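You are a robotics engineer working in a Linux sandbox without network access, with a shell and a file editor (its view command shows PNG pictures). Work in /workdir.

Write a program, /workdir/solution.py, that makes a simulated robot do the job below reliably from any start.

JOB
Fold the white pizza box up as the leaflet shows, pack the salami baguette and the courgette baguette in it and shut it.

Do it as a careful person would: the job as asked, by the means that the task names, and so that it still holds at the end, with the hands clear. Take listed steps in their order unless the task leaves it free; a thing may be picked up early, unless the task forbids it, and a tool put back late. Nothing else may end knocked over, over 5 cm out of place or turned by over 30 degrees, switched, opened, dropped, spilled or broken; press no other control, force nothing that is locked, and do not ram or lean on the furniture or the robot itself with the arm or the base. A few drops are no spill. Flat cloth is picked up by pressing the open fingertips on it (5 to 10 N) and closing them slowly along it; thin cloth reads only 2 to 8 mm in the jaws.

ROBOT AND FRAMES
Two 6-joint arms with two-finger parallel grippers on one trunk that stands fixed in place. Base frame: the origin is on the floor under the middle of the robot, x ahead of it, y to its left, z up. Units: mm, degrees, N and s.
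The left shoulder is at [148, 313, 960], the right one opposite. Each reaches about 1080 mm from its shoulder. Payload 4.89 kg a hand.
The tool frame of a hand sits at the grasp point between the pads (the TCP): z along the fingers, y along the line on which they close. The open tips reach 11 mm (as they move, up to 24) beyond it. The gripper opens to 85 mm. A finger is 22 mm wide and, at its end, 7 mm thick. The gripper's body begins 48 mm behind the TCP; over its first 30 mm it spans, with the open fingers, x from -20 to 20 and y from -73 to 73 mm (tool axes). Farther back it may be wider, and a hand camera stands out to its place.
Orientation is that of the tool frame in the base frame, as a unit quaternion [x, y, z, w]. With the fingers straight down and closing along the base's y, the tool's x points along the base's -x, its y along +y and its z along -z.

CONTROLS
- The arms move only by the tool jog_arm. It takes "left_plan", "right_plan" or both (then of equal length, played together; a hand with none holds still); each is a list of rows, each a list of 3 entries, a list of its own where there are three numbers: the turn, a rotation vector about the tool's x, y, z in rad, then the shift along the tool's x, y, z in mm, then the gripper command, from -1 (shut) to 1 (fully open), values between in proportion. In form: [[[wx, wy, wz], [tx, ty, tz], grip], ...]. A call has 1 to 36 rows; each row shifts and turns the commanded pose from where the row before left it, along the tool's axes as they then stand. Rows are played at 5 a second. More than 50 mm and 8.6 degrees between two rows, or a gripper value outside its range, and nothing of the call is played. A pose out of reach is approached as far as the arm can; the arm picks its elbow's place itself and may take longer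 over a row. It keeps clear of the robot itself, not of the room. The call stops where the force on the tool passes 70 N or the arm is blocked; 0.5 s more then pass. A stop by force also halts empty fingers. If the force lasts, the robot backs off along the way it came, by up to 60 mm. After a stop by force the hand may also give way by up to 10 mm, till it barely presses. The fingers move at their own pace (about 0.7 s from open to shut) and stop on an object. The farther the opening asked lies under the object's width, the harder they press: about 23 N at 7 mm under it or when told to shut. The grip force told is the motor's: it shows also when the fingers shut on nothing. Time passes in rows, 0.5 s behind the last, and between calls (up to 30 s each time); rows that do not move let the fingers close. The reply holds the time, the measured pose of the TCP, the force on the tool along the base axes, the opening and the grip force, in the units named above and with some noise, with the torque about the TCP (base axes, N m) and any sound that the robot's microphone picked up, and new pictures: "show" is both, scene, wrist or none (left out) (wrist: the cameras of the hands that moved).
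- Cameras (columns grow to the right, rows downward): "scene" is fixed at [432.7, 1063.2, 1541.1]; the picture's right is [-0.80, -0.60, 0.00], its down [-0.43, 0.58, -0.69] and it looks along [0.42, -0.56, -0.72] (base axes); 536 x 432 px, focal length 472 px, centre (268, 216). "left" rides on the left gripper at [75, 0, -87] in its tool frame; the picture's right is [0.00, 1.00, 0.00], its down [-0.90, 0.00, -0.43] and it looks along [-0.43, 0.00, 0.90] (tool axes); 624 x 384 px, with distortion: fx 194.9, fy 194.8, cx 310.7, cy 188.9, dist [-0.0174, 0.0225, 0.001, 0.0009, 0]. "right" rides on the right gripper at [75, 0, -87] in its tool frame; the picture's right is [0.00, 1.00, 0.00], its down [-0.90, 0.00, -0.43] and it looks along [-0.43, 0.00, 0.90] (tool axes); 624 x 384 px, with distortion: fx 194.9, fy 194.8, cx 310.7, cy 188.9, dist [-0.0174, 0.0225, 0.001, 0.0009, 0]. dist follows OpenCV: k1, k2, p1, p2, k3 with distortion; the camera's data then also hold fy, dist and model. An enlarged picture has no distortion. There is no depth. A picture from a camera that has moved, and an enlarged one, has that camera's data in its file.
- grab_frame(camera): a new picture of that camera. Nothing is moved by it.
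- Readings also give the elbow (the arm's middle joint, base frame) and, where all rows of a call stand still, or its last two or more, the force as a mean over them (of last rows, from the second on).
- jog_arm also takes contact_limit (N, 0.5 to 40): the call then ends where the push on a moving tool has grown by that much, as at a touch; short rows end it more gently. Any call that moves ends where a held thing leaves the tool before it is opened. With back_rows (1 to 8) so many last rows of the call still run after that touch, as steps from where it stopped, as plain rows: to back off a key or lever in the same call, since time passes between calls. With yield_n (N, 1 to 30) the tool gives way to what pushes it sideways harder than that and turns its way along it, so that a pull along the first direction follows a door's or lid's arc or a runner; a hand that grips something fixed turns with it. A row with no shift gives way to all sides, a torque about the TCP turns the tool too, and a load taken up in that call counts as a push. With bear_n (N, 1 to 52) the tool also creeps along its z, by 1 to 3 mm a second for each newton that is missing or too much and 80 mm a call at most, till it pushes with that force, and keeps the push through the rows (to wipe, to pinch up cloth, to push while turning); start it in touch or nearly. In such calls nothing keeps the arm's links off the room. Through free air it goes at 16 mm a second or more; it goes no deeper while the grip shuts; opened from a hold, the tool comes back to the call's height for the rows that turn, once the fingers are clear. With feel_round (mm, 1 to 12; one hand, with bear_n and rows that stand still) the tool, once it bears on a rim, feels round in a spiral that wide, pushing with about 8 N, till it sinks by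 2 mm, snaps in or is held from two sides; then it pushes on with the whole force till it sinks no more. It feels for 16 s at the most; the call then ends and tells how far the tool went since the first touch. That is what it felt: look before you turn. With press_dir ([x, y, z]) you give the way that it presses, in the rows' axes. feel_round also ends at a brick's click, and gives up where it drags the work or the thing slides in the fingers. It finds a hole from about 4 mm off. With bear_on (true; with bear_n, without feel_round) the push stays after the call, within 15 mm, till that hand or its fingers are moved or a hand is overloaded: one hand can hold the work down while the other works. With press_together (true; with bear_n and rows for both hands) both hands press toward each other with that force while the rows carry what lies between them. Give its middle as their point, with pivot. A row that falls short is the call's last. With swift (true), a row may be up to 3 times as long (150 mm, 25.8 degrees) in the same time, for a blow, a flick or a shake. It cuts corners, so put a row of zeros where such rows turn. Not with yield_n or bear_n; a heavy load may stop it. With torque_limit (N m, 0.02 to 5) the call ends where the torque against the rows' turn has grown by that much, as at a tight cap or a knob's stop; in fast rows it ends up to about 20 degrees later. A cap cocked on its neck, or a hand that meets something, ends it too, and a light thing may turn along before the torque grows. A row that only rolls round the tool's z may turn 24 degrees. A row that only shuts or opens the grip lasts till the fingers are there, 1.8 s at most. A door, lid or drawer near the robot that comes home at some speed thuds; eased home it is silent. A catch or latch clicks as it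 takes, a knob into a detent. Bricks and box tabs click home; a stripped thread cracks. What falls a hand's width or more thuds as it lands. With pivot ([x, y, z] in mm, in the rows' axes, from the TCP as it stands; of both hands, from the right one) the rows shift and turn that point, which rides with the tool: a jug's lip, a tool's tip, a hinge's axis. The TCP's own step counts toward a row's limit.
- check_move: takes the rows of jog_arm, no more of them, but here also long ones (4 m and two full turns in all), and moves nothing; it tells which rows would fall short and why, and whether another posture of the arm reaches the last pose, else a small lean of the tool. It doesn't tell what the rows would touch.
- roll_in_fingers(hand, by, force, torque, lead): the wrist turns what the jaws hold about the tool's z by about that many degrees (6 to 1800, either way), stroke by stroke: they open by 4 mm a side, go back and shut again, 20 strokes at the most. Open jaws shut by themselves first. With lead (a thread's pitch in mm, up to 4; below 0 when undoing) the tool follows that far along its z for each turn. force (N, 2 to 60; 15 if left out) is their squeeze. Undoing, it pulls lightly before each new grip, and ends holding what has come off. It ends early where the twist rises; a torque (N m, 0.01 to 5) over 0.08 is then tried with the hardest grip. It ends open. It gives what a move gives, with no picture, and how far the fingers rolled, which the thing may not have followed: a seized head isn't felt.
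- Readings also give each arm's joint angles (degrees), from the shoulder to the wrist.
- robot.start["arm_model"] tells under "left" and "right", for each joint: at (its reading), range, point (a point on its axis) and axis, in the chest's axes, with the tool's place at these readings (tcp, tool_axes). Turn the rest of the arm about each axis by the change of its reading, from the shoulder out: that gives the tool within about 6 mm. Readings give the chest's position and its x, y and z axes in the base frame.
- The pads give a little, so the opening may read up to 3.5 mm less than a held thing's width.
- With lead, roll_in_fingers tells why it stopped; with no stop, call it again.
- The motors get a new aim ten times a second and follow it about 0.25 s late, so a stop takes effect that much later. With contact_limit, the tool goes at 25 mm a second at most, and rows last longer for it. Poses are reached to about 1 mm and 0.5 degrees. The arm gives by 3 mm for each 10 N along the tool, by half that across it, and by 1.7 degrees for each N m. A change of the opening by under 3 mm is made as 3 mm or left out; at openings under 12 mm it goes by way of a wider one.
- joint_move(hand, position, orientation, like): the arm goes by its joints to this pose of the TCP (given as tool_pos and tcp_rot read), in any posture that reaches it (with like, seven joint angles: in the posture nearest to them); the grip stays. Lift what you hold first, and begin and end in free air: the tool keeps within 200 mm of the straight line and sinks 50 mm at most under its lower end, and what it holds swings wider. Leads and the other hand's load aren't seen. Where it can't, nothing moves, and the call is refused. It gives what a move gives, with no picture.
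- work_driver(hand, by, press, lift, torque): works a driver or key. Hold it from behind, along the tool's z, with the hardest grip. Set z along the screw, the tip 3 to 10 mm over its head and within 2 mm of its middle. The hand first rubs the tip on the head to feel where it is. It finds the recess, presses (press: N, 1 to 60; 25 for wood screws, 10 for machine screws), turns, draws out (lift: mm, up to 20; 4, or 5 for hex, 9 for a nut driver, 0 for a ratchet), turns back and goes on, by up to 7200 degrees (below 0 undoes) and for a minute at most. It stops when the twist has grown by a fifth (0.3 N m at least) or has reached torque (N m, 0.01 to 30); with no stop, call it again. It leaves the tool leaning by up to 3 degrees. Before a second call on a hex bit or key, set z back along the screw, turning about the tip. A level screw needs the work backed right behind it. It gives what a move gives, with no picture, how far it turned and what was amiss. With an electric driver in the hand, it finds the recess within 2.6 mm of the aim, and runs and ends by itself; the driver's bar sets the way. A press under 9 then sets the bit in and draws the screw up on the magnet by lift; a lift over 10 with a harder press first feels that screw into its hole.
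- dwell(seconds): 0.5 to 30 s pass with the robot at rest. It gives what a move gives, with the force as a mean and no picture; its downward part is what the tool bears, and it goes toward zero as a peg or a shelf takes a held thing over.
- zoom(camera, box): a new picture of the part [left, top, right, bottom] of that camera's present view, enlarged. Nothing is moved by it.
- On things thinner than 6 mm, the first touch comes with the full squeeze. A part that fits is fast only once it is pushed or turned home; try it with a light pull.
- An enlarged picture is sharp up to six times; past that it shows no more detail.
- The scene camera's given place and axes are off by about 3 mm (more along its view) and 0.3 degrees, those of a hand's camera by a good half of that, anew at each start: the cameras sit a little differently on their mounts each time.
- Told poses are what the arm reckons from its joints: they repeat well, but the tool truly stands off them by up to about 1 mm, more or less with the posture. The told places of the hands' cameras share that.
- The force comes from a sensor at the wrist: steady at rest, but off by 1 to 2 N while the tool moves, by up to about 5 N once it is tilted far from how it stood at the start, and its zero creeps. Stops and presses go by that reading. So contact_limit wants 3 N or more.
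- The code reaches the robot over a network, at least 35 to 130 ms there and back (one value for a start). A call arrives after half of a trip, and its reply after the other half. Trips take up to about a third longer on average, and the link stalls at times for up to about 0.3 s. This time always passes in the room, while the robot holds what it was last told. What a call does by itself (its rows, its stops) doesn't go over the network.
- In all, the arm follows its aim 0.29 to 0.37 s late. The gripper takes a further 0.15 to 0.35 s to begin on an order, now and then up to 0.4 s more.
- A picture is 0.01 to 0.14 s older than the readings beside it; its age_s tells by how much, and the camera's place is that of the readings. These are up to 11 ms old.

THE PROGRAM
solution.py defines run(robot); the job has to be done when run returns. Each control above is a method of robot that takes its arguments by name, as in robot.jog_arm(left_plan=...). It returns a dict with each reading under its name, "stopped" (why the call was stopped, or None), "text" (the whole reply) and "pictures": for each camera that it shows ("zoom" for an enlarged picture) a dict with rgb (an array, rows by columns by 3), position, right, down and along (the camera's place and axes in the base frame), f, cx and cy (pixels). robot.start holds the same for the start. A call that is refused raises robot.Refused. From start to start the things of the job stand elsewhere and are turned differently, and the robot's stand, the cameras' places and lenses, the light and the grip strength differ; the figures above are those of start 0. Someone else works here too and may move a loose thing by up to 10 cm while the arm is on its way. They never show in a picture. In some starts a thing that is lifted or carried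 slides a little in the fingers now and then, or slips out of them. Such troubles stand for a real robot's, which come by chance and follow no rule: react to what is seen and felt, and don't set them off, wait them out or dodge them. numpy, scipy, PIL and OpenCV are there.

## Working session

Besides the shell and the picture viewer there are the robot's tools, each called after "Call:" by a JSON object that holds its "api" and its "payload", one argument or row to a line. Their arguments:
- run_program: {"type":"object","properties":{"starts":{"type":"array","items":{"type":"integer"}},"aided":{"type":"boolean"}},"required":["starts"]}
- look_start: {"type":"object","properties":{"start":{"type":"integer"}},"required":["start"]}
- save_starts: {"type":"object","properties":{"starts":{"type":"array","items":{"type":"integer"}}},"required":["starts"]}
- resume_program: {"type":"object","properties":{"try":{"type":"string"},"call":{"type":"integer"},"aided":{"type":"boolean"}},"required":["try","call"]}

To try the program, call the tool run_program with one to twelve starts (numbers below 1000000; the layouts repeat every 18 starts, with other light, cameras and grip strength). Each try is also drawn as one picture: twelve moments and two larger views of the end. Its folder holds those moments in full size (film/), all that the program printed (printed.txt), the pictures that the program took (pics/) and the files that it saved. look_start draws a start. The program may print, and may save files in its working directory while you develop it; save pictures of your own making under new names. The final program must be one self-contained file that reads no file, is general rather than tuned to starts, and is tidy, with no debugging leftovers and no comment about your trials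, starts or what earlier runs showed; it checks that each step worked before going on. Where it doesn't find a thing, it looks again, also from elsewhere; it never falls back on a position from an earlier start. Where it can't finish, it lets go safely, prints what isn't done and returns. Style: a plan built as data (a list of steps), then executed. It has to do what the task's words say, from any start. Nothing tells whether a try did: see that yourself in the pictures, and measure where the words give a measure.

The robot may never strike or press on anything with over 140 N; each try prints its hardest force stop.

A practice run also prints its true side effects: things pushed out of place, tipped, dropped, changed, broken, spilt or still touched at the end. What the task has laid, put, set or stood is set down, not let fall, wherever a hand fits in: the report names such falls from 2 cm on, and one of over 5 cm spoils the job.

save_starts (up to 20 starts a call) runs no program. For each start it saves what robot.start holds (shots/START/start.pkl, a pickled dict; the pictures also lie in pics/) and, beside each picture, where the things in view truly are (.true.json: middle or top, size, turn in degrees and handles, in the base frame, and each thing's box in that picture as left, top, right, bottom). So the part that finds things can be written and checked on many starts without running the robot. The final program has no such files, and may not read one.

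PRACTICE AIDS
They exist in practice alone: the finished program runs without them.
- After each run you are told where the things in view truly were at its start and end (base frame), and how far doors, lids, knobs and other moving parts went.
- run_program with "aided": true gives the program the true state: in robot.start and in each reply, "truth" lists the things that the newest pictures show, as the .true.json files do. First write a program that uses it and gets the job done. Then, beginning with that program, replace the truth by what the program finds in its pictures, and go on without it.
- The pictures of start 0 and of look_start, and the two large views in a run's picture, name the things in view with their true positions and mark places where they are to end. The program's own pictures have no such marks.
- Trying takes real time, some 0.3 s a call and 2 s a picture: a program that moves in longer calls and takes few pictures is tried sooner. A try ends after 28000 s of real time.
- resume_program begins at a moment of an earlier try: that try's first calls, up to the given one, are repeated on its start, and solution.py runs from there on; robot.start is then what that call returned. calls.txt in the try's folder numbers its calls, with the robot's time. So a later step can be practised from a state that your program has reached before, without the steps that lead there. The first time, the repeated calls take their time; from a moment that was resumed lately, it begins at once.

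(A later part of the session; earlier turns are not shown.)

```bash
cd /workdir; ls src dev; wc -l src/*; cat dev/build.sh; diff -r /tmp/src_086 src
```

```text
dev:
brief.sh
build.sh
calib_all.py
d_job_fork.py
e1.py
e10.py
e11.py
e12.py
e13.py
e14.py
e15.py
e16.py
e17.py
e18.py
e19.py
e2.py
e20.py
e21.py
e22.py
e23.py
e24.py
e25.py
e26.py
e27.py
e28.py
e29.py
e3.py
e4.py
e5.py
e6.py
e7.py
e8.py
e9.py
eval_box.py
eval_food.py
gshow.py
kin.py
lib0.py
maps.py
mock.py
mounts.pkl
offline.py
ops.py
rect.py
resume.py
sheet.py
shim.py
shim_old.py
state.py
vis.py

src:
a_geo.py
b_hand.py
c1_eye.py
c2_state.py
d_job.py
e_plan.py
  233 src/a_geo.py
  146 src/b_hand.py
  284 src/c1_eye.py
  116 src/c2_state.py
  569 src/d_job.py
   84 src/e_plan.py
 1432 total
#!/bin/bash
cd /workdir; cat src/a_geo.py src/b_hand.py $(ls src/c1_eye.py 2>/dev/null) src/c2_state.py src/d_job.py src/e_plan.py "$@" > solution.py; python3 -m py_compile solution.py && python3 -m pyflakes solution.py 2>/dev/null; true
diff -r /tmp/src_086/a_geo.py src/a_geo.py
228a229,233
> 
>     def distance(self, points):
>         """How far the nearest of some points lies outside it, seen from above."""
>         along, across, _ = np.abs(apply(np.linalg.inv(self.frame), points)).T
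>         return np.hypot(np.maximum(along - 46, 0), across).min() - FOOD[1] / 2
diff -r /tmp/src_086/c1_eye.py src/c1_eye.py
243a244,247
>     def merit(fit):
>         """Two angles of a panel can put its edge on the same line of sight, so the expected one is favoured."""
>         return likeness(picture, fit) - sum(abs(fit[name] - box[name]) for name in loose) / 2000
> 
245,246c249
<         fits = [fit_box(picture, guess, loose, anchor, place) for guess, anchor in guesses]
<         return max(fits, key=lambda fit: likeness(picture, fit))
---
>         return max((fit_box(picture, guess, loose, anchor, place) for guess, anchor in guesses), key=merit)
diff -r /tmp/src_086/c2_state.py src/c2_state.py
103,106c103,108
<         food = find_baguettes(picture, self.box.z + BOARD).get(name)
<         if food is not None:
<             self.note_food(name, food)
<         return food
---
>         """The baguettes that a picture shows, or None if the named one is not among them."""
>         showing = find_baguettes(picture, self.box.z + BOARD)
>         if name not in showing:
>             return None
>         self.note_food(name, showing[name])
>         return showing
114c116
<         return self.spot_food(self.snap(FOOD_WINDOW), name) or self.find_food(name)
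---
>         return (self.spot_food(self.snap(FOOD_WINDOW), name) or self.find_food(name))[name]
diff -r /tmp/src_086/d_job.py src/d_job.py
67c67
<     job.served = [job.find_food(name) for name in (SALAMI, COURGETTE)]
---
>     job.served = [job.find_food(name)[name] for name in (SALAMI, COURGETTE)]
425a426,434
> def way_in(food, beside, width):
>     """The nearest place along a baguette where the open fingers come down clear of those beside it."""
>     def room(along):
>         corners = apply(food.frame, [(along + u, side * (width / 2 + 7), 0) for u in (-11, 11) for side in (-1, 1)])
>         return min([6] + [other.distance(corners) for other in beside])
> 
>     return max(sorted(range(-80, 81, 5), key=abs), key=room)
> 
> 
428,429c437,444
<     hand, wide = job.left, 72
<     food = job.find_food(name)
---
>     hand, wide = job.left, 62
>     beside = job.find_food(name)
>     food = beside.pop(name)
>     yaw = job.box.yaw + wrap(food.yaw - job.box.yaw, 180)
> 
>     def astride(along, height):
>         return placed(rot(Z, yaw) @ DOWN, apply(food.frame, (along, 0, height)), (0, 0, tip(wide)))
> 
431,433c446
<         turn = wrap(food.yaw - job.box.yaw, 180)
<         above = placed(rot(Z, job.box.yaw + turn) @ DOWN, apply(food.frame, (0, 0, FOOD[2] + 20)), (0, 0, tip(wide)))
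<         hand.reach(above, wide, above=60)
---
>         hand.reach(astride(0, FOOD[2] + 20), wide + 10, above=60)
434a448
>         yaw += wrap(food.yaw - yaw, 180)
439c453,455
<     if not hand.move([(raised(above, -12), None, 3), (raised(above, -FOOD[2] - 40), None, 1)], touch=3.5):
---
>     entry = way_in(food, beside.values(), wide)
>     hand.move([(astride(entry, FOOD[2] + 10), wide, 8), STILL, STILL])
>     if not hand.move([(astride(entry, 10), None, 1), (astride(0, 10), None, 2), (astride(0, -20), None, 1)], touch=3.5):
442c458
<         raise Trouble("a finger came down on top of something")
---
>         raise Trouble("something is in the fingers' way")
450c466
<     return turn
---
>     return yaw - job.box.yaw
```

```bash
cd /workdir; cat src/d_job.py
```

```text
# ---------------------------------------------------------------- moving and holding the box

# Where the box lies for each part of the work: its distance from the table's edge, its y and its turn.
# What is gripped by its faces has to overhang the table, and what is pressed on has to lie on it.
# The second row is the change that keeps it in reach, for every 50 mm that the table stands beyond x = 600.
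STATIONS = {
    "walls": ((65, 525, -30), (-20, 0, 0)),
    "tabs": ((115, 498, -30), (0, -12, 0)),
    "lid": ((85, 460, 18), (-25, -12, 5)),
    "wing": ((118, 460, 0), (-5, 0, 0)),
    "filling": ((110, 455, 14), (-8, -5, 0)),
}
BOARD_REACH = (95, 70)  # how far round a baguette its board may reach, with a margin


def clear_y(job, places):
    """The least y at which the box is clear of the baguettes' board in all these places."""
    rim = np.vstack([apply(job.box.at((x, 0, yaw)).frame(name), EDGES[name].points)
                     for x, _, yaw in places for name in EDGES])
    boards = [np.linalg.inv(food.frame) for food in job.served]
    for y in max(place[1] for place in places) + np.arange(0, 100, 4):
        if not any(np.all(np.abs(apply(board, rim + y * Y)[:, :2]) < BOARD_REACH, axis=1).any() for board in boards):
            break
    return y


def station(job, name):
    x, y, yaw = np.array([1, np.clip((job.edge - 600) / 50, 0, 1.3)]) @ STATIONS[name]
    return np.array([job.edge + x, clear_y(job, [(job.edge + x, y, yaw)]), yaw])


def lies_at(job, name):
    return np.all(np.abs(job.box.place - station(job, name)) < (12, 30, 5))


def slide(job, hand, goal, lift=0.0, pace=8):
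    """Move the box, round the board, with a hand that has hold of it."""
    start = job.box.place
    lane = clear_y(job, np.linspace(start, goal, 7))
    keys = [start, goal]
    if lane > max(start[1], goal[1]):
        keys[1:1] = [np.array([x, lane, yaw]) for x, _, yaw in keys]
    counts = [int(np.abs((b - a) / (pace, pace, 2)).max()) + 1 for a, b in zip(keys, keys[1:])]
    hold = np.linalg.inv(job.box.base) @ hand.aim
    job.box = job.box.at(goal)
    hand.move([(raised(job.box.at(k).base @ hold, lift), None) for k in [start, *ramp(keys, counts)]]
              + [(job.box.base @ hold, None), STILL])


def pin_floor(job):
    """Press two fingertips of the left hand on the box's floor, which also tells the table's height."""
    hand, width = job.left, 50
    spot = job.box.base @ placed(DOWN, (15, 20, CARD - 0.5), (0, 0, tip(width)))
    hand.reach(raised(spot, 14), width)
    if not hand.move([(raised(spot, -16), None, 1)], touch=4):
        raise Trouble("the left hand felt no box under it")
    height = hand.pose[2, 3] - spot[2, 3]
    job.box = Box(*job.box.place, job.box.z + height, job.box.angles)
    hand.move([(raised(spot, height - 6), None, 2), STILL])


def survey(job):
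    job.right.travel(RIGHT_REST)
    job.box = job.search("blank", lambda picture: find_box(picture, job.box, turn=60, place=IN_SPACE))
    job.edge = job.search("table's edge", lambda picture: find_table_edge(picture, job.box.z), LOOKOUTS[1:])
    job.served = [job.find_food(name)[name] for name in (SALAMI, COURGETTE)]


def calibrate(job):
    """Find how the camera sits on the hand. Its error cancels between two views turned opposite ways."""
    pin_floor(job)
    job.left.rise(60)
    box = job.box
    views = [job.view(box.place, box.yaw - 90), job.view(box.middle, box.yaw), job.view(box.place, box.yaw + 90)]
    fits = [find_box(picture, box, place=IN_SPACE) for picture in views]
    if None in fits or np.abs([fit.place - box.place for fit in fits]).max() > 20:
        raise Trouble("the views of the blank disagree")
    true = np.array([*(fits[0].place + fits[2].place)[:2] / 2, box.z])
    job.mount = views[1].camera @ (true - fits[1].base[:3, 3])


def side_crease(box, name):
    return box.crease(name, -50)


def overhang(job):
    return job.edge - side_crease(job.box, "near").frame[0, 3]


def drag_blank(job):
    """Pull the flat blank under two fingertips until its near side overhangs the table."""
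    x, y, yaw = job.box.place + (1.06 * (overhang(job) - 10), 0, 0)
    pin_floor(job)
    slide(job, job.left, np.array([x, clear_y(job, [(x, max(y, 530), yaw)]), yaw]), pace=4)
    job.left.rise(60)


def carry(job, name):
    """Move the box to a station by its near side."""
    job.free_right()
    hand, grasp = job.left, job.box.crease("near").pinch(job.box["near"], 24)
    hand.reach(backed(grasp, 45), 26)
    hand.move([(grasp, None, 8)])
    hand.grip(SHUT)
    hand.expect(1.5, 6, "side")
    slide(job, hand, station(job, name), lift=1)
    hand.let_go(24)


def vise(job):
    """The right hand grips the flat inner wall where it overhangs the table."""
    if job.hold != "vise":
        job.free_right()
        hand, grasp = job.right, job.box.base @ placed(rot(X, 90) @ DOWN, (-20, -168, CARD / 2), (0, 0, tip(CARD)))
        hand.travel(raised(backed(grasp, 100), 100), backed(grasp, 70), width=40)
        hand.move([(grasp, None, 15)])
        job.hold = "vise"
        hand.grip(SHUT)
        hand.expect(1.5, 6, "inner wall")


def clamp(job, y=-47):
    """The right hand grips the near side of the tray."""
    if job.hold != "clamp":
        job.free_right()
        hand = job.right
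        grasp = placed(dipped(job.box, 45), apply(job.box.base, (-91.5, y, 32)), (0, 0, tip(CARD)))
        hand.travel(raised(backed(grasp, 60), 80), raised(grasp, 35), width=30)
        hand.move([(grasp, None, 10)])
        job.hold = "clamp"
        hand.grip(SHUT)
        hand.expect(1.5, 8, "side wall")


def dipped(box, dip):
    """The right hand pointing at the front wall, dipping by an angle."""
    return box.base[:3, :3] @ rot(X, 90 - dip) @ rot(Z, 90) @ DOWN


def on_wall_top(box, along, inset, dip):
    """The shut right fingers with their lower edge on top of the front wall, inset from its crease."""
    return placed(dipped(box, dip), apply(box.base, (along, inset - 96.5, WALL_TOP - 1)), (11, 0, tip(SHUT)))


# ---------------------------------------------------------------- folding

def sweep(hand, pose_at, keys, counts, width=None, **options):
    """Move through the poses that a function gives from key to key."""
    return hand.move([(pose_at(*np.atleast_1d(k)), width) for k in ramp(keys, counts)], **options)


def overbend(hand, pose_at, start, peak, seconds):
    """Bend a gripped panel to a peak, hold it there, and ease it back to where it will rest."""
    rest = SET * peak
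    sweep(hand, pose_at, [start, peak], [int(abs(peak - start) / 4) + 1])
    hand.wait(seconds)
    sweep(hand, pose_at, [peak, rest], [int((peak - rest) / 5) + 1])
    return rest


def take(hand, crease, angle, slope, radius):
    """Slide the jaws at a slope over a panel's free edge, and grip the panel at that slope."""
    overlap = crease.length - radius
    spread = overlap * sind(slope - angle) / cosd(slope - angle)
    width = max(spread + 14, 26)
    under = (crease.point(angle, crease.length, -1) - overlap * np.array([cosd(slope), 0, sind(slope)])
             + (width - spread - 6) / 2 * np.array([sind(slope), 0, -cosd(slope)]))
    astride, grasp = crease.jaws(slope, width, under, finger=1), crease.pinch(slope, radius)
    hand.reach(backed(astride, overlap + 10), width, above=25)
    hand.move([(astride, None, 10), STILL, (backed(grasp, tip(width) - tip(CARD)), None, 5), (grasp, SHUT)])
    hand.grip(SHUT)
    hand.expect(1.5, 6, "card")


def fold_side(job, name):
    hand, angle, radius, crease = job.left, job.box[name], 22, side_crease(job.box, name)
    slope = max(angle, 40 if name == "near" else 54)
    if name == "far" and angle < 35:
        vise(job)
        flat, tilt = job.right.aim, job.box.base @ about(np.array([-91.5, 0, 0]), Y, -10) @ np.linalg.inv(job.box.base)
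        job.right.move([(tilt @ flat, None)], turn=2.5)
        take(hand, crease.moved(tilt), angle, max(angle, slope - 10), radius)
        job.right.move([(flat, 30)] + [STILL] * 3)
        job.hold = "open"
        hand.move([(crease.pinch(slope, radius), None, 8)])
    else:
        take(hand, crease, angle, slope, radius)
    rest = overbend(hand, lambda a: crease.pinch(a, radius), slope, 149, 15)
    hand.let_go(24)
    job.box = job.box.bent(**{name: rest})


def fold_ear(job, name):
    vise(job)
    hand, panel = job.left, PANELS[name]
    side, end = np.sign(panel.hinge[0]), panel.out[1]
    hold = placed(axes(-end * Z, -side * X), (side * 119.5, end * 137.2, CARD / 2), (0, 0, tip(CARD)))

    def pinch(angle):
        return job.box.bent(**{name: angle}).frame(name) @ hold

    start = job.box[name]
    hand.reach(backed(pinch(start), 40), 26)
    hand.move([(pinch(start), None, 12)])
    hand.grip(SHUT)
    hand.expect(1.5, 6, "ear")
    rest = overbend(hand, pinch, start, 152, 10)
    hand.let_go(14, 50)
    job.box = job.box.bent(**{name: rest})


def crease_inner_wall(job):
    """Bend the inner wall's crease first, or the front wall would roll over at the other crease alone."""
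    job.free_right()
    crease, angle = job.box.crease("inner", -10), job.box["inner"]
    slope = max(angle, 40)
    take(job.left, crease, angle, slope, 21)
    overbend(job.left, lambda a: crease.pinch(a, 21), slope, 90, 3)
    job.left.let_go(30)
    job.box = job.box.bent(inner=45)


def on_inner_wall(front, top, inner, radius):
    """A point in the middle of the inner wall's card, in the frame of the front wall's crease."""
    angles, lengths = np.cumsum([front, top, inner]), (PANELS["front"].length, PANELS["top"].length, radius)
    return np.array([cosd(angles) @ lengths, 0, CARD / 2 + sind(angles) @ lengths])


def press_tabs_home(hand, touch, limit):
    """Press on the rolled wall, harder and harder, and lift off. Returns whether its tabs were heard to click."""
    hand.sounds, unloaded, clicked = "", hand.wait(1), False
    for depth in range(6, 46, 3):
        hand.move([(raised(touch, -depth), None, 2), STILL], give=50)
        force = np.linalg.norm(hand.wait(0.5) - unloaded)
        if "click" in hand.sounds and not clicked:
            clicked, limit = True, np.clip(force + 15, 38, 55)
        if force > limit:
            break
        if hand.pose[2, 3] < touch[2, 3] - 8:
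            raise Trouble("the right hand missed the rolled wall")
    hand.wait(5 if clicked else 0.5)
    hand.move([(raised(touch, 6), None, 5), STILL])
    return "click" in hand.sounds


def lock_front_wall(job, crease, start):
    """The left hand, astride the standing front wall, squeezes the inner wall down over the ears.
    Then the right one presses the tabs home."""
    left, right = job.left, job.right

    def squeeze(angle):
        top = np.interp(angle, (235, 260, 270), (13, 50, 60))
        point = on_inner_wall(90, top, angle - 90 - top, 33) + CARD / 2 * np.array([sind(angle), 0, -cosd(angle)])
        slope = np.interp(angle, (180, 225), (78, 90))
        width = np.interp(angle, (180, 205), (8, 0)) + (CARD / 2 - point[0]) / sind(slope)
        return crease.jaws(slope, width, point, finger=-1), width

    left.move([squeeze(a) for a in np.linspace(start, 270, 25)[1:]])
    left.settle()
    left.expect(9, 18, "rolled wall")
    job.box = job.box.bent(**TRAY)
    slide(job, left, station(job, "tabs"))
    touch = on_wall_top(job.box, -50, 7.5, 26)
    if job.hold is None:
        right.travel(raised(backed(touch, 60), 40), width=SHUT)
        job.hold = "thumb"
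    right.move([(raised(touch, 15), None, 10), (raised(touch, 6), None, 5)])
    # A light hold lets the inner wall slide down; a firmer one draws tabs that have missed back to their slots.
    for width, limit in ((left.opening, 36), (7, 45), (5.5, 55), (7, 55)):
        left.grip(width)
        clicked = press_tabs_home(right, touch, limit)
        if clicked:
            break
    job.free_right()
    left.let_go(30)
    if not clicked:
        job.box = job.box.bent(**SPRUNG)
        raise Trouble("its tabs were not heard to click")


def roll_front_wall(job):
    """The left hand pins the box while the right one pushes on the inner wall, which stands the front wall up."""
    job.free_right()
    pin_floor(job)
    left, right = job.left, job.right
    pushed, squeezed = job.box.crease("front", -55), job.box.crease("front", 35)

    def push(front, top, inner, dip, gap=0.0):
        inner = max(inner, job.box["inner"])
        angle = front + top + inner
        outward = np.array([sind(angle), 0, -cosd(angle)])
        point = apply(pushed.frame, on_inner_wall(front, top, inner, 22) + (5.5 + gap) * outward)
        return placed(dipped(job.box, dip), point, (7 * np.clip(-4 * cosd(angle - dip), -1, 1), 0, tip(SHUT) - 4))

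    keys = [(0, 0, 48, 0), (25, 6, 60, 0), (55, 8, 68, 0), (93, 10, 76, 15), (94, 13, 82, 26)]
    start = push(*keys[0], gap=8)
    right.travel(raised(backed(start, 80), 80), backed(start, 40), width=SHUT)
    job.hold, job.loose = "thumb", branch("front")
    right.move([(start, None, 15)])
    sweep(right, push, keys, (8, 8, 10, 4))
    left.rise(100)
    astride = squeezed.jaws(78, 48, (-34, 0, 59), finger=-1)
    left.travel(raised(astride, 40), width=48)
    left.move([(astride, None, 10), (raised(astride, -5), None, 3), STILL])
    right.move([(backed(raised(right.aim, 20), 20), None, 5)])
    lock_front_wall(job, squeezed, 186)


def reroll_front_wall(job):
    """A front wall that has sprung back is curled already, so the left hand stands it up by its ridge."""
    clamp(job, -15)
    hand, box, crease = job.left, job.box, job.box.crease("front", 65)

    def fork(front, angle, radius, gap=0):
        upper = on_inner_wall(front, box["top"], angle - front - box["top"], radius)
        across, _, down = crease.point(front, 35, -1) - upper
        width = np.hypot(across, down) + gap
        swing = np.interp(front, (55, 90), (18, 0))
        return crease.jaws(np.degrees(np.arctan2(across, -down)), width, upper, -1, swing), width

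    low = min(box["front"], 54) - 4
    keys = [(low, low + 112, 38, 12), (low, low + 112, 38, 0), (80, 190, 38, 0), (90, 205, 33, 0)]
    first, width = fork(*keys[0])
    hand.reach(backed(first, 30), width)
    hand.move([(first, None, 5)] + [fork(*k) for k in ramp(keys, (4, 12, 6))])
    job.free_right()
    lock_front_wall(job, crease, 205)


def catch(hand, crease_at, radius, slope, heights, swing=0):
    """Push the lid down with one fingertip on a panel of it, then shut the other finger under that panel."""
    low = crease_at(heights[1])
    width = (low.length + 8 - radius) / sind(slope)
    pinned = low.jaws(slope, width, low.point(0, radius, 1), -1, swing)

    def pin(angle):
        return pose(p=apply(crease_at(angle).frame, low.point(0, radius, 1))
                    - apply(low.frame, low.point(0, radius, 1))) @ pinned

    hand.reach(raised(pin(heights[0]), 10), width, above=25)
    sweep(hand, pin, [heights[0] + 1, heights[1]], [8])
    hand.move([(low.jaws(slope, 2 * width / 3, low.point(slope / 3, radius, 1), -1, swing), SHUT),
               (low.jaws(slope, CARD, low.point(slope, radius, 1), -1, swing), SHUT)])
    hand.grip(SHUT)
    hand.expect(1.5, 6, "card")


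def raise_lid(job):
    """Stand the back wall and the lid up by the near wing, which works their creases in."""
    job.loose = ["back", "flap", "near wing", "far wing"]
    clamp(job)
    hand, box, slope, radius, swing = job.left, job.box, 40, 17, 25

    def wing(back, lid=0):
        return box.bent(back=back, lid=lid).crease("near wing", -5)

    def pinch(back, lid):
        return wing(back, lid).pinch(slope, radius, swing)

    catch(hand, wing, radius, slope, (box["back"] + 10, 0.7), swing)
    sweep(hand, pinch, [(0.7, 0), (20, 10), (88, 10)], (6, 18))
    hand.wait(2)
    sweep(hand, pinch, [(88, 10), (40, 0)], [10])
    hand.let_go(30)
    job.box = box.bent(back=32)


# How each panel of the lid is folded: where along its crease and how far out it is gripped, the slope of the jaws,
# the lid's angle for the grip and for the bend, and the peak of the bend.
LID_FOLDS = {
    "near wing": (0, 15, 45, 15, 25, 127),
    "far wing": (15, 13, 55, 12, 25, 127),
    "flap": (0, 20, 50, 10, 4, 118),
}


def fold_lid_panel(job, name):
    clamp(job)
    hand, box = job.left, job.box
    along, radius, slope, low, high, peak = LID_FOLDS[name]

    def crease_at(back):
        return box.bent(back=back, lid=0).crease(name, along)

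    def pinch(angle):
        return crease_at(np.interp(angle, (slope, 95), (low, high))).pinch(angle, radius)

    if box[name] < 35:
        catch(hand, crease_at, radius, slope, (box["back"] + box["lid"] + 5, low))
        start = slope
    else:
        start = max(box[name], slope)
        crease = box.crease(name, along)
        take(hand, crease, box[name], start, radius)
        hand.move([(pinch(start), None, 8)], turn=3)
    rest = overbend(hand, pinch, start, peak, 6)
    hand.move([(crease_at(max(high, 20)).pinch(rest, radius), None, 10)], turn=3)
    hand.let_go(20)
    job.box = box.bent(**{name: rest})


def press_wing(job, name):
    """With the lid on the table, press a standing wing over by its edge, farther than a grip can bend it."""
    clamp(job)
    hand, box, side = job.left, job.box, PANELS[name].out[0]
    start, peak, lifted = box[name], 163, box["back"] + box["lid"] + 4

    def on_edge(back, angle, depth):
        crease = box.bent(back=back, lid=0).crease(name)
        point = crease.point(angle, crease.length) + (0, 0, CARD / 2 * abs(cosd(angle)) - depth)
        lean = rot(Y, side * np.interp(angle, (60, 115), (18, 0)))
        return placed(box.base[:3, :3] @ lean @ DOWN, apply(crease.frame, point), (3 * side, 0, tip(SHUT)))

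    hand.reach(on_edge(lifted, start, -20), SHUT)
    sweep(hand, on_edge, [(lifted, start, -20), (lifted, start, 0), (0, start, 0), (0, start, 3.5)], (2, 8, 2))
    sweep(hand, on_edge, [(0, start, 3.5), (0, 100, 3.5), (0, peak, 2)], (8, 16))
    hand.wait(10)
    sweep(hand, on_edge, [(0, peak, 1), (0, 108, 0), (lifted, 105, -5)], (9, 6))
    hand.rise(30)
    job.box = box.bent(**{name: SET * peak})


# ---------------------------------------------------------------- packing and shutting

def way_in(food, beside, width):
    """The nearest place along a baguette where the open fingers come down clear of those beside it."""
    def room(along):
        corners = apply(food.frame, [(along + u, side * (width / 2 + 7), 0) for u in (-11, 11) for side in (-1, 1)])
        return min([6] + [other.distance(corners) for other in beside])

    return max(sorted(range(-80, 81, 5), key=abs), key=room)


def pick(job, name):
    """Take a baguette by its sides, closing only until it is felt. Returns the turn of the hand against the box."""
    hand, wide = job.left, 62
    beside = job.find_food(name)
    food = beside.pop(name)
    yaw = job.box.yaw + wrap(food.yaw - job.box.yaw, 180)

    def astride(along, height):
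        return placed(rot(Z, yaw) @ DOWN, apply(food.frame, (along, 0, height)), (0, 0, tip(wide)))

    for _ in range(3):
        hand.reach(astride(0, FOOD[2] + 20), wide + 10, above=60)
        aimed, food = food, job.glance_at_food(name)
        yaw += wrap(food.yaw - yaw, 180)
        if np.hypot(food.x - aimed.x, food.y - aimed.y) < 5 and abs(wrap(food.yaw - aimed.yaw, 180)) < 8:
            break
    else:
        raise Trouble("it does not lie still")
    entry = way_in(food, beside.values(), wide)
    hand.move([(astride(entry, FOOD[2] + 10), wide, 8), STILL, STILL])
    if not hand.move([(astride(entry, 10), None, 1), (astride(0, 10), None, 2), (astride(0, -20), None, 1)], touch=3.5):
        raise Trouble("the left hand felt nothing under it")
    if hand.pose[2, 3] - tip(wide) > job.box.z + FOOD[2] - 3:
        raise Trouble("something is in the fingers' way")
    hand.move([(raised(hand.aim, tip(FOOD[1]) - tip(wide) + 4), None, 3)])
    for width in FOOD[1] - np.arange(0.7, 3.6, 0.4):
        hand.grip(width + 4)
        hand.grip(width)
        if hand.squeeze() > 1.3:
            break
    job.carrying = True
    return yaw - job.box.yaw


def pack(job, name):
    def check_hold():
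        x, y, z = hand.pose[:3, 3]
        food = find_baguettes(job.snap(FOOD_WINDOW), z - tip(FOOD[1]) - 4).get(name)
        if food is None or np.hypot(food.x - x, food.y - y) > 20:
            raise Trouble("it is not in the fingers")

    job.free_right()
    hand, box = job.left, job.box
    side = -next(iter(job.packed.values()), -1)
    turn = pick(job, name)
    goal = box.base @ placed(rot(Z, np.copysign(90, turn)) @ DOWN, (40 * side, 0, CARD + 3), (0, 0, tip(FOOD[1])))
    height = box.z + WALL_TOP + 18 + tip(FOOD[1])
    hand.rise(height - hand.aim[2, 3])
    check_hold()
    hand.travel(raised(goal, height - goal[2, 3]), pace=20)
    job.food[name] = Food(*goal[:2, 3], box.yaw + 90, box.z + CARD)
    check_hold()
    if hand.move([(raised(goal, 12), None, 3)], touch=4):
        raise Trouble("it does not go in")
    hand.move([(goal, None, 3), STILL])
    hand.grip(FOOD[1] + 8)
    job.carrying = False
    hand.rise(80)


def thumb(job):
    """The right hand presses on the near corner of the front wall, clear of the lid's way."""
    job.free_right()
    hand, touch = job.right, on_wall_top(job.box, -86, 5.5, 32)
    hand.travel(raised(backed(touch, 60), 80), raised(touch, 15), width=SHUT)
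    job.hold = "thumb"
    hand.move([(raised(touch, 5), None, 5), (touch, None, 2)])
    hand.bear_down(18)
    if np.linalg.norm((hand.pose - touch)[:3, 3]) > 7:
        raise Trouble("the right hand missed the front wall")


def shut_lid(job):
    """The left hand brings the lid over and steers its flap in behind the front wall; the right holds the tray.
    The back wall has to stand before the wings come down, so a lid that has sprung up again is pushed low down."""
    hand, box = job.left, job.box
    across, span, flap = 20, 58, max(box["flap"], 66) - 6

    def hook(back, lid, reach, tilt, width):
        """One finger behind the lid, reaching that far past its end. It gets under it off the table's edge."""
        x = np.interp(back + lid, (10, 60), (-60, across))
        frame, R = box.bent(back=back, lid=lid).frame("lid"), box.base[:3, :3] @ rot(X, -tilt) @ DOWN
        if back + lid < 90 and reach < span:
            return placed(R, apply(frame, (x, 329.5, 0)), (0, width / 2, tip(width) - reach)), width
        return placed(R, apply(frame, (x, 329.5 - reach, 0)), (0, width / 2, tip(width))), width

    def fork(lid, flap):
        """One fingertip on the lid and the other on the flap."""
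        shape = box.bent(back=88, lid=lid, flap=flap)
        upper, lower = apply(shape.frame("lid"), (across, 328 - span, 0)), apply(shape.frame("flap"), (across, 350, 0))
        width = np.linalg.norm(upper - lower)
        way = (upper - lower) / width
        return placed(axes(way, np.cross(way, box.base[:3, 0])), (upper + lower) / 2, (0, 0, tip(width))), width

    def tilt_of(M):
        return np.degrees(np.arcsin(-box.base[:3, 1] @ M[:3, 2]))

    def follow(way):
        if hand.move(way + [STILL], touch=14):
            raise Trouble("the lid jams")

    if box["lid"] < 20:
        keys = [(a - min(a / 7, 10), min(a / 7, 10), 16, np.clip(90 - a, 0, 45), 70)
                for a in np.linspace(box["back"] + box["lid"] - 2, 98, 28)]
        keys += ramp([keys[-1], (88, 22, 30, 35, 85), (88, 35, span, 42, 85), (88, 60, span, 25, 85)], (8, 8, 8))
        tuck = [(62, flap), (64, 78), (72, 118), (83, 118)]
    else:
        keys = [(box["back"] - 10, box["lid"], 135, 55, SHUT)]
        keys += ramp([keys[0], (84, 58, 135, 35, SHUT), (88, 66, span, 25, SHUT), (88, 69, span, 20, 85)], (12, 12, 8))
        tuck = [(70, flap), (71, 85), (75, 118), (83, 118)]
    behind, width = hook(*keys[0])
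    gripping, guiding = fork(*tuck[0]), fork(*tuck[-1])
    keys += ramp([keys[-1], (88, tuck[0][0], span, tilt_of(gripping[0]), 85)], [4])
    hand.travel(box.base @ pose(DOWN, (0, 280, 290)), width=width)
    thumb(job)
    hand.reach(backed(behind, 40), width, above=50)
    job.box, job.loose = box.bent(back=49, lid=45), ["back", "lid", "flap"]
    hand.move([(behind, None, 10)] + [hook(*k) for k in keys] + [gripping, STILL, STILL], turn=4)
    follow([fork(*k) for k in ramp(tuck, (5, 14, 10))])
    keys = [(83, span, tilt_of(guiding[0]), guiding[1]), (83, span, 5, 85), (92, span, 3, 85)]
    hand.move([hook(88, *k) for k in ramp(keys[:2], [6])] + [STILL] * 2)
    job.free_right()
    follow([hook(88, *k) for k in ramp(keys[1:], [6])])
    hand.move([(raised(hand.aim, -5), None, 2), STILL, STILL, (raised(hand.aim, 10), None, 3)])
    hand.rise(60)
    job.box = box.bent(back=88, lid=93, flap=87)


def press_lid(job):
    hand, width = job.left, 50
    spot = job.box.base @ placed(rot(Z, -90) @ DOWN, (0, -50, WALL_TOP), (0, 0, tip(width)))
    hand.reach(raised(spot, 45), width)
    hand.move([(raised(spot, -10), None, 2), STILL], touch=15)
    hand.rise(60)
    job.box = job.box.bent(back=88, lid=93)
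```

```bash
cd /workdir; cat src/a_geo.py src/b_hand.py
```

```text
"""Fold the pizza box as its leaflet shows, pack both baguettes and shut it.

Card springs back, so every fold is bent past its angle until it rests where it is wanted. The left hand
folds and looks, the right hand holds. PLAN at the end lists the steps, each with the test that it must pass.
Units are mm, degrees, N and s; a pose is a 4 x 4 matrix in the base frame.
"""
from collections import namedtuple
from contextlib import suppress

import cv2
import numpy as np
from scipy import ndimage
from scipy.spatial.transform import Rotation


class Trouble(Exception):
    """A step did not go as planned."""


# ---------------------------------------------------------------- poses

X, Y, Z = np.eye(3)
DOWN = np.diag([-1.0, 1.0, -1.0])


def sind(a):
    return np.sin(np.radians(a))


def cosd(a):
    return np.cos(np.radians(a))


def wrap(a, period=360):
    return (a + period / 2) % period - period / 2


def rot(axis, angle):
    return Rotation.from_rotvec(np.multiply.outer(np.radians(angle), axis)).as_matrix()


def pose(R=np.eye(3), p=(0, 0, 0)):
    M = np.zeros(np.broadcast_shapes(np.shape(R)[:-2], np.shape(p)[:-1]) + (4, 4))
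    M[..., :3, :3], M[..., :3, 3], M[..., 3, 3] = R, p, 1
    return M


def apply(M, points):
    return np.asarray(points, float) @ M[:3, :3].T + M[:3, 3]


def about(point, axis, angle):
    R = rot(axis, angle)
    return pose(R, point - R @ point)


def placed(R, point, tool_point):
    """The pose with orientation R that puts a point of the tool at a point in space."""
    return pose(R, np.asarray(point, float) - R @ tool_point)


def axes(y, z):
    return np.stack([np.cross(y, z), y, z], 1)


def raised(M, height):
    return pose(p=(0, 0, height)) @ M


def backed(M, distance):
    return M @ pose(p=(0, 0, -distance))


def ramp(keys, counts):
    """Even steps from key to key, without the first key."""
    return [k for a, b, n in zip(keys, keys[1:], counts) for k in np.linspace(a, b, n + 1)[1:]]


def tip(width):
    """How far the fingertips stand beyond the TCP at this opening."""
    return np.sqrt(57.5 ** 2 - (width / 2 - 5.6) ** 2) - 33.0


# ---------------------------------------------------------------- the box

CARD = 3.0
SET = 0.6  # the share of a long-held bend that a crease keeps
WALL_TOP = 50.5

# Flat coordinates: origin under the middle of the floor, y toward the lid, x away from the robot.
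# Each panel has its parent, a point of its crease, the way it extends from there, its size and its cut edges.
Panel = namedtuple("Panel", "parent hinge out length breadth cuts")


def mirrored(*lines):
    return list(lines) + [[(-x, y) for x, y in reversed(line)] for line in lines]


def side_panels(name, s):
    def cut(*line):
        return [[(s * x, y) for x, y in line[::s]]]
    return {
        name: Panel("floor", (91.5 * s, 0), (s, 0), 48.3, 176, cut((139.8, -93), (139.8, 95))),
        name + " front ear": Panel(name, (116 * s, -93.2), (0, -1), 60.6, 40, cut(
            (94.9, -96), (94.9, -153.2), (128, -153.2), (138, -133.2), (138, -96))),
        name + " back ear": Panel(name, (116 * s, 93.2), (0, 1), 57.0, 40, cut(
            (138, 97), (138, 130), (128, 150), (94.9, 150), (94.9, 97))),
        name + " wing": Panel("lid", (87.6 * s, 260), (s, 0), 39.8, 124, cut(
            (88, 151.2), (97.9, 154.9), (105.9, 161.3), (112.4, 168.5), (119.7, 180.4), (127.4, 196),
            (127.4, 307), (88, 323))),
    }


PANELS = {
    "floor": Panel(None, (0, 0), (0, 1), 0, 0, mirrored([(32, -87.6), (69, -87.6)], [(69, -91), (32, -91)])),
    "front": Panel("floor", (0, -96.5), (0, -1), 47.8, 176, mirrored([(93, -144.3), (93, -100)])),
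    "top": Panel("front", (0, -144.3), (0, -1), 6.7, 176, []),
    "inner": Panel("top", (0, -151), (0, -1), 47.2, 172, [[(-32, -197.6), (32, -197.6)]] + mirrored(
        [(35, -200.5), (67, -200.5)], [(70, -197.6), (86.5, -197.6), (89, -151)])),
    "back": Panel("floor", (0, 96.5), (0, 1), 48.5, 176, mirrored([(92, 98), (92, 145)])),
    "lid": Panel("back", (0, 145), (0, 1), 183.0, 172, []),
    "flap": Panel("lid", (0, 328), (0, 1), 42.0, 160, [[(82.5, 331), (70.5, 369.3), (-70.5, 369.3), (-82.5, 331)]]),
    **side_panels("near", -1),
    **side_panels("far", 1),
}
HINGES = [name for name in PANELS if name != "floor"]
Edge = namedtuple("Edge", "points outward")


def sample_cuts(lines, spacing=4.0):
    """Points along cut edges, which run anticlockwise round their panel, and the way out of it at each."""
    points, outward = [], []
    for line in lines:
        for a, b in zip(np.array(line, float), np.array(line[1:], float)):
            length = np.linalg.norm(b - a)
            count = max(1, int(length / spacing))
            points += [(*(a + (b - a) * (k + 0.5) / count), 0) for k in range(count)]
            outward += [((b - a)[1] / length, (a - b)[0] / length, 0)] * count
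    return Edge(np.array(points), np.array(outward))


EDGES = {name: sample_cuts(panel.cuts) for name, panel in PANELS.items() if panel.cuts}


class Box:
    """Where the box lies, and the angle of each crease. With arrays for some of these, it is a row of guesses."""

    def __init__(self, x, y, yaw, z, angles=None):
        self.x, self.y, self.yaw, self.z = x, y, yaw, z
        self.angles = dict.fromkeys(HINGES, 0.0) if angles is None else angles
        self.base = pose(rot(Z, yaw), np.stack(np.broadcast_arrays(x, y, z), -1))

    def __getitem__(self, name):
        return self.angles[name]

    @property
    def place(self):
        return np.array([self.x, self.y, self.yaw])

    @property
    def middle(self):
        """The point of the table under the middle of the box as it is now folded."""
        along = np.concatenate([apply(self.at((0, 0, 0)).frame(name), EDGES[name].points)[:, 1] for name in EDGES])
        return apply(self.base, (0, (along.min() + along.max()) / 2, 0))

    def at(self, place):
        return Box(*place, self.z, self.angles)

    def bent(self, **angles):
        return Box(self.x, self.y, self.yaw, self.z, {**self.angles, **angles})

    def nudged(self, x=0, y=0, yaw=0, z=0, **turns):
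        angles = {name: angle + turns.get(name, 0) for name, angle in self.angles.items()}
        return Box(self.x + x, self.y + y, self.yaw + yaw, self.z + z, angles)

    def frame(self, name):
        """From a panel's flat coordinates to the base frame."""
        panel = PANELS[name]
        if panel.parent is None:
            return self.base
        axis = np.array([panel.out[1], -panel.out[0], 0.0])
        return self.frame(panel.parent) @ about(np.array([*panel.hinge, CARD / 2]), axis, self[name])

    def crease(self, name, along=0.0):
        panel = PANELS[name]
        out = np.array([*panel.out, 0.0])
        across = np.cross(Z, out)
        local = pose(np.stack([out, across, Z], 1), np.array([*panel.hinge, 0]) + along * across)
        return Crease(self.frame(panel.parent) @ local, panel.length, out[1] - out[0])


class Crease(namedtuple("Crease", "frame length hand")):
    """Poses of the left tool at a crease. Its frame has x along the unbent panel and z off the inner face."""

    def moved(self, M):
        return self._replace(frame=M @ self.frame)

    @staticmethod
    def point(angle, radius, face=0):
        """A point of the panel: face is 1 on the inside, -1 on the outside and 0 in the middle of the card."""
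        lift = face * CARD / 2
        return np.array([radius * cosd(angle) - lift * sind(angle), 0,
                         CARD / 2 + radius * sind(angle) + lift * cosd(angle)])

    def jaws(self, slope, width, point, finger=0, swing=0):
        """Jaws across the crease, the fingers at a slope as a panel would be. The inner fingertip (finger -1),
        the outer one (1) or their middle (0) is at point; swing leans the tool along the crease."""
        R = axes(self.hand * np.array([sind(slope), 0, -cosd(slope)]), -np.array([cosd(slope), 0, sind(slope)]))
        return self.frame @ placed(R @ rot(Y, swing), point, [0, self.hand * finger * width / 2, tip(width)])

    def pinch(self, angle, radius, swing=0):
        """Holding the panel by its faces, with the fingertips at a radius from the crease."""
        return self.jaws(angle, CARD, self.point(angle, radius), swing=swing)


# ---------------------------------------------------------------- the baguettes

FOOD = (132.0, 50.0, 22.0)
TOPPING = (114.0, 40.0, 20.5)
SALAMI, COURGETTE = "salami baguette", "courgette baguette"


class Food(namedtuple("Food", "x y yaw z")):
    """Where a baguette lies: its middle, the way it points and the height of its underside."""

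    @property
    def frame(self):
        return pose(rot(Z, self.yaw), (self.x, self.y, self.z))

    def distance(self, points):
        """How far the nearest of some points lies outside it, seen from above."""
        along, across, _ = np.abs(apply(np.linalg.inv(self.frame), points)).T
        return np.hypot(np.maximum(along - 46, 0), across).min() - FOOD[1] / 2

# ---------------------------------------------------------------- the hands

SHUT = 0.0
STILL = (None, None)


class Hand:
    """One arm. It keeps the pose last commanded, since the robot takes its moves as steps from there."""

    def __init__(self, robot, side):
        self.robot, self.side = robot, side
        self.reply = robot.start
        self.sounds = ""
        if side + "_tool_pos" not in self.reply:
            self.wait(0.5)
        self.aim = self.pose
        self.opening = self.width

    @property
    def pose(self):
        turn = Rotation.from_quat(self.reply[self.side + "_tcp_rot"])
        return pose(turn.as_matrix(), self.reply[self.side + "_tool_pos"])

    @property
    def width(self):
        return self.reply[self.side + "_grip_width"]

    def note(self, reply):
        self.reply = reply
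        self.sounds += str(reply.get("heard", ""))

    def wait(self, seconds):
        """Rest, and return the mean force on the tool."""
        self.note(self.robot.dwell(seconds=seconds))
        return np.array(self.reply[self.side + "_mean force"])

    def squeeze(self):
        """The grip force, as the mean of a few readings."""
        return np.mean([self.robot.dwell(seconds=0.5)[self.side + "_gripper_force"] for _ in range(3)])

    def sample(self, way, turn):
        """Cut waypoints (pose, opening[, mm a row]) into rows; None keeps the pose or the opening."""
        rows, last, last_width = [], self.aim, self.opening
        for goal, width, *pace in way:
            goal = last if goal is None else goal
            width = last_width if width is None else width
            spin = Rotation.from_matrix(last[:3, :3].T @ goal[:3, :3]).as_rotvec()
            shift = goal[:3, 3] - last[:3, 3]
            need = max(np.linalg.norm(shift) / (pace[0] if pace else 40), np.degrees(np.linalg.norm(spin)) / turn)
            for u in np.linspace(0, 1, max(1, int(np.ceil(need - 1e-6))) + 1)[1:]:
                rows.append((pose(last[:3, :3] @ cv2.Rodrigues(u * spin)[0], last[:3, 3] + u * shift),
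                             last_width + u * (width - last_width)))
            last, last_width = goal, width
        return rows

    def plan(self, rows):
        steps = [np.linalg.inv(a) @ b for a, (b, _) in zip([self.aim] + [r[0] for r in rows], rows)]
        return [[Rotation.from_matrix(D[:3, :3]).as_rotvec().tolist(), D[:3, 3].tolist(),
                 float(np.clip(width / 42.5 - 1, -1, 1))] for D, (_, width) in zip(steps, rows)]

    def move(self, way, turn=7.5, touch=None, give=15):
        """Follow the waypoints. With touch (N), stop at a push that strong and return True.
        The tool may end short by give, else the move has failed."""
        rows = self.sample(way, turn)
        options = {} if touch is None else {"contact_limit": touch}
        for _ in range(len(rows) + 12):
            part, rows = rows[:36], rows[36:]
            self.note(self.robot.jog_arm(**{self.side + "_plan": self.plan(part)}, **options))
            stop = self.reply["stopped"]
            self.aim, self.opening = part[-1]
            if stop:
                done = int(stop.split("row ")[1].split()[0].strip(":,;")) if "row " in stop else len(part)
                self.aim, self.opening = self.pose, part[min(done, len(part)) - 1][1]
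                if "held thing" in stop:
                    rows = part[min(done, len(part)) - 1:] + rows
                elif touch is not None and "blocked" not in stop:
                    return True
                else:
                    raise Trouble(f"the {self.side} hand was {stop}")
            elif np.linalg.norm(self.pose[:3, 3] - self.aim[:3, 3]) > give:
                self.aim = self.pose
                raise Trouble(f"the {self.side} hand fell short of its goal")
            if not rows:
                return False
        raise Trouble(f"the {self.side} hand keeps being stopped")

    def travel(self, *goals, width=None, pace=40):
        """Go through free air, leaning and turning separately so that the wrist never winds up, and take the
        pose that was reached as the start of the next move."""
        way, last = [], self.aim
        for goal in goals:
            a, b = self.split(last), self.split(goal)
            count = int(max(np.linalg.norm((b - a)[:3]) / pace, np.linalg.norm((b - a)[3:]) / 7.5)) + 1
            way += [(self.join(k), width) for k in ramp([a, b], [count])]
            last = goal
        self.move(way + [STILL], turn=8.5)
        self.aim = self.pose

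    def reach(self, goal, width, above=80):
        """Come down to a pose from above."""
        self.travel(raised(goal, above), width=width)
        self.move([(goal, None, 25)])

    def bear_down(self, force):
        """Press down, and keep pressing while the other hand works."""
        self.note(self.robot.jog_arm(**{self.side + "_plan": self.plan([(self.aim, self.opening)] * 12)},
                                     bear_n=force, bear_on=True, press_dir=(-self.aim[2, :3]).tolist()))
        self.aim = self.pose

    def rise(self, height):
        self.move([(raised(self.aim, min(height, 15)), None, 5), (raised(self.aim, height), None, 25)])

    @staticmethod
    def split(M):
        """A pose as position, lean from the vertical and turn about it."""
        axis = np.cross(-Z, M[:3, 2])
        lean = axis / max(np.linalg.norm(axis), 1e-9) * np.degrees(np.arccos(np.clip(-M[2, 2], -1, 1)))
        spin = rot(lean, -1) @ M[:3, :3] @ DOWN.T
        return np.array([*M[:3, 3], *lean[:2], np.degrees(np.arctan2(spin[1, 0], spin[0, 0]))])

    @staticmethod
    def join(k):
        return pose(rot([k[3], k[4], 0], 1) @ rot(Z, k[5]) @ DOWN, k[:3])

    def grip(self, width):
        """Set the opening and wait until the fingers have stopped."""
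        self.opening = width
        self.move([STILL] * 4)
        self.settle()

    def settle(self):
        for _ in range(4):
            before = self.width
            self.wait(0.5)
            if abs(self.width - before) < 0.4:
                return

    def expect(self, low, high, what):
        if not low <= self.width <= high:
            raise Trouble(f"the {self.side} hand holds no {what}: the fingers stand at {self.width:.1f} mm")

    def let_go(self, width, back=60):
        self.grip(width)
        self.move([(backed(self.aim, back), None, 15)])
```

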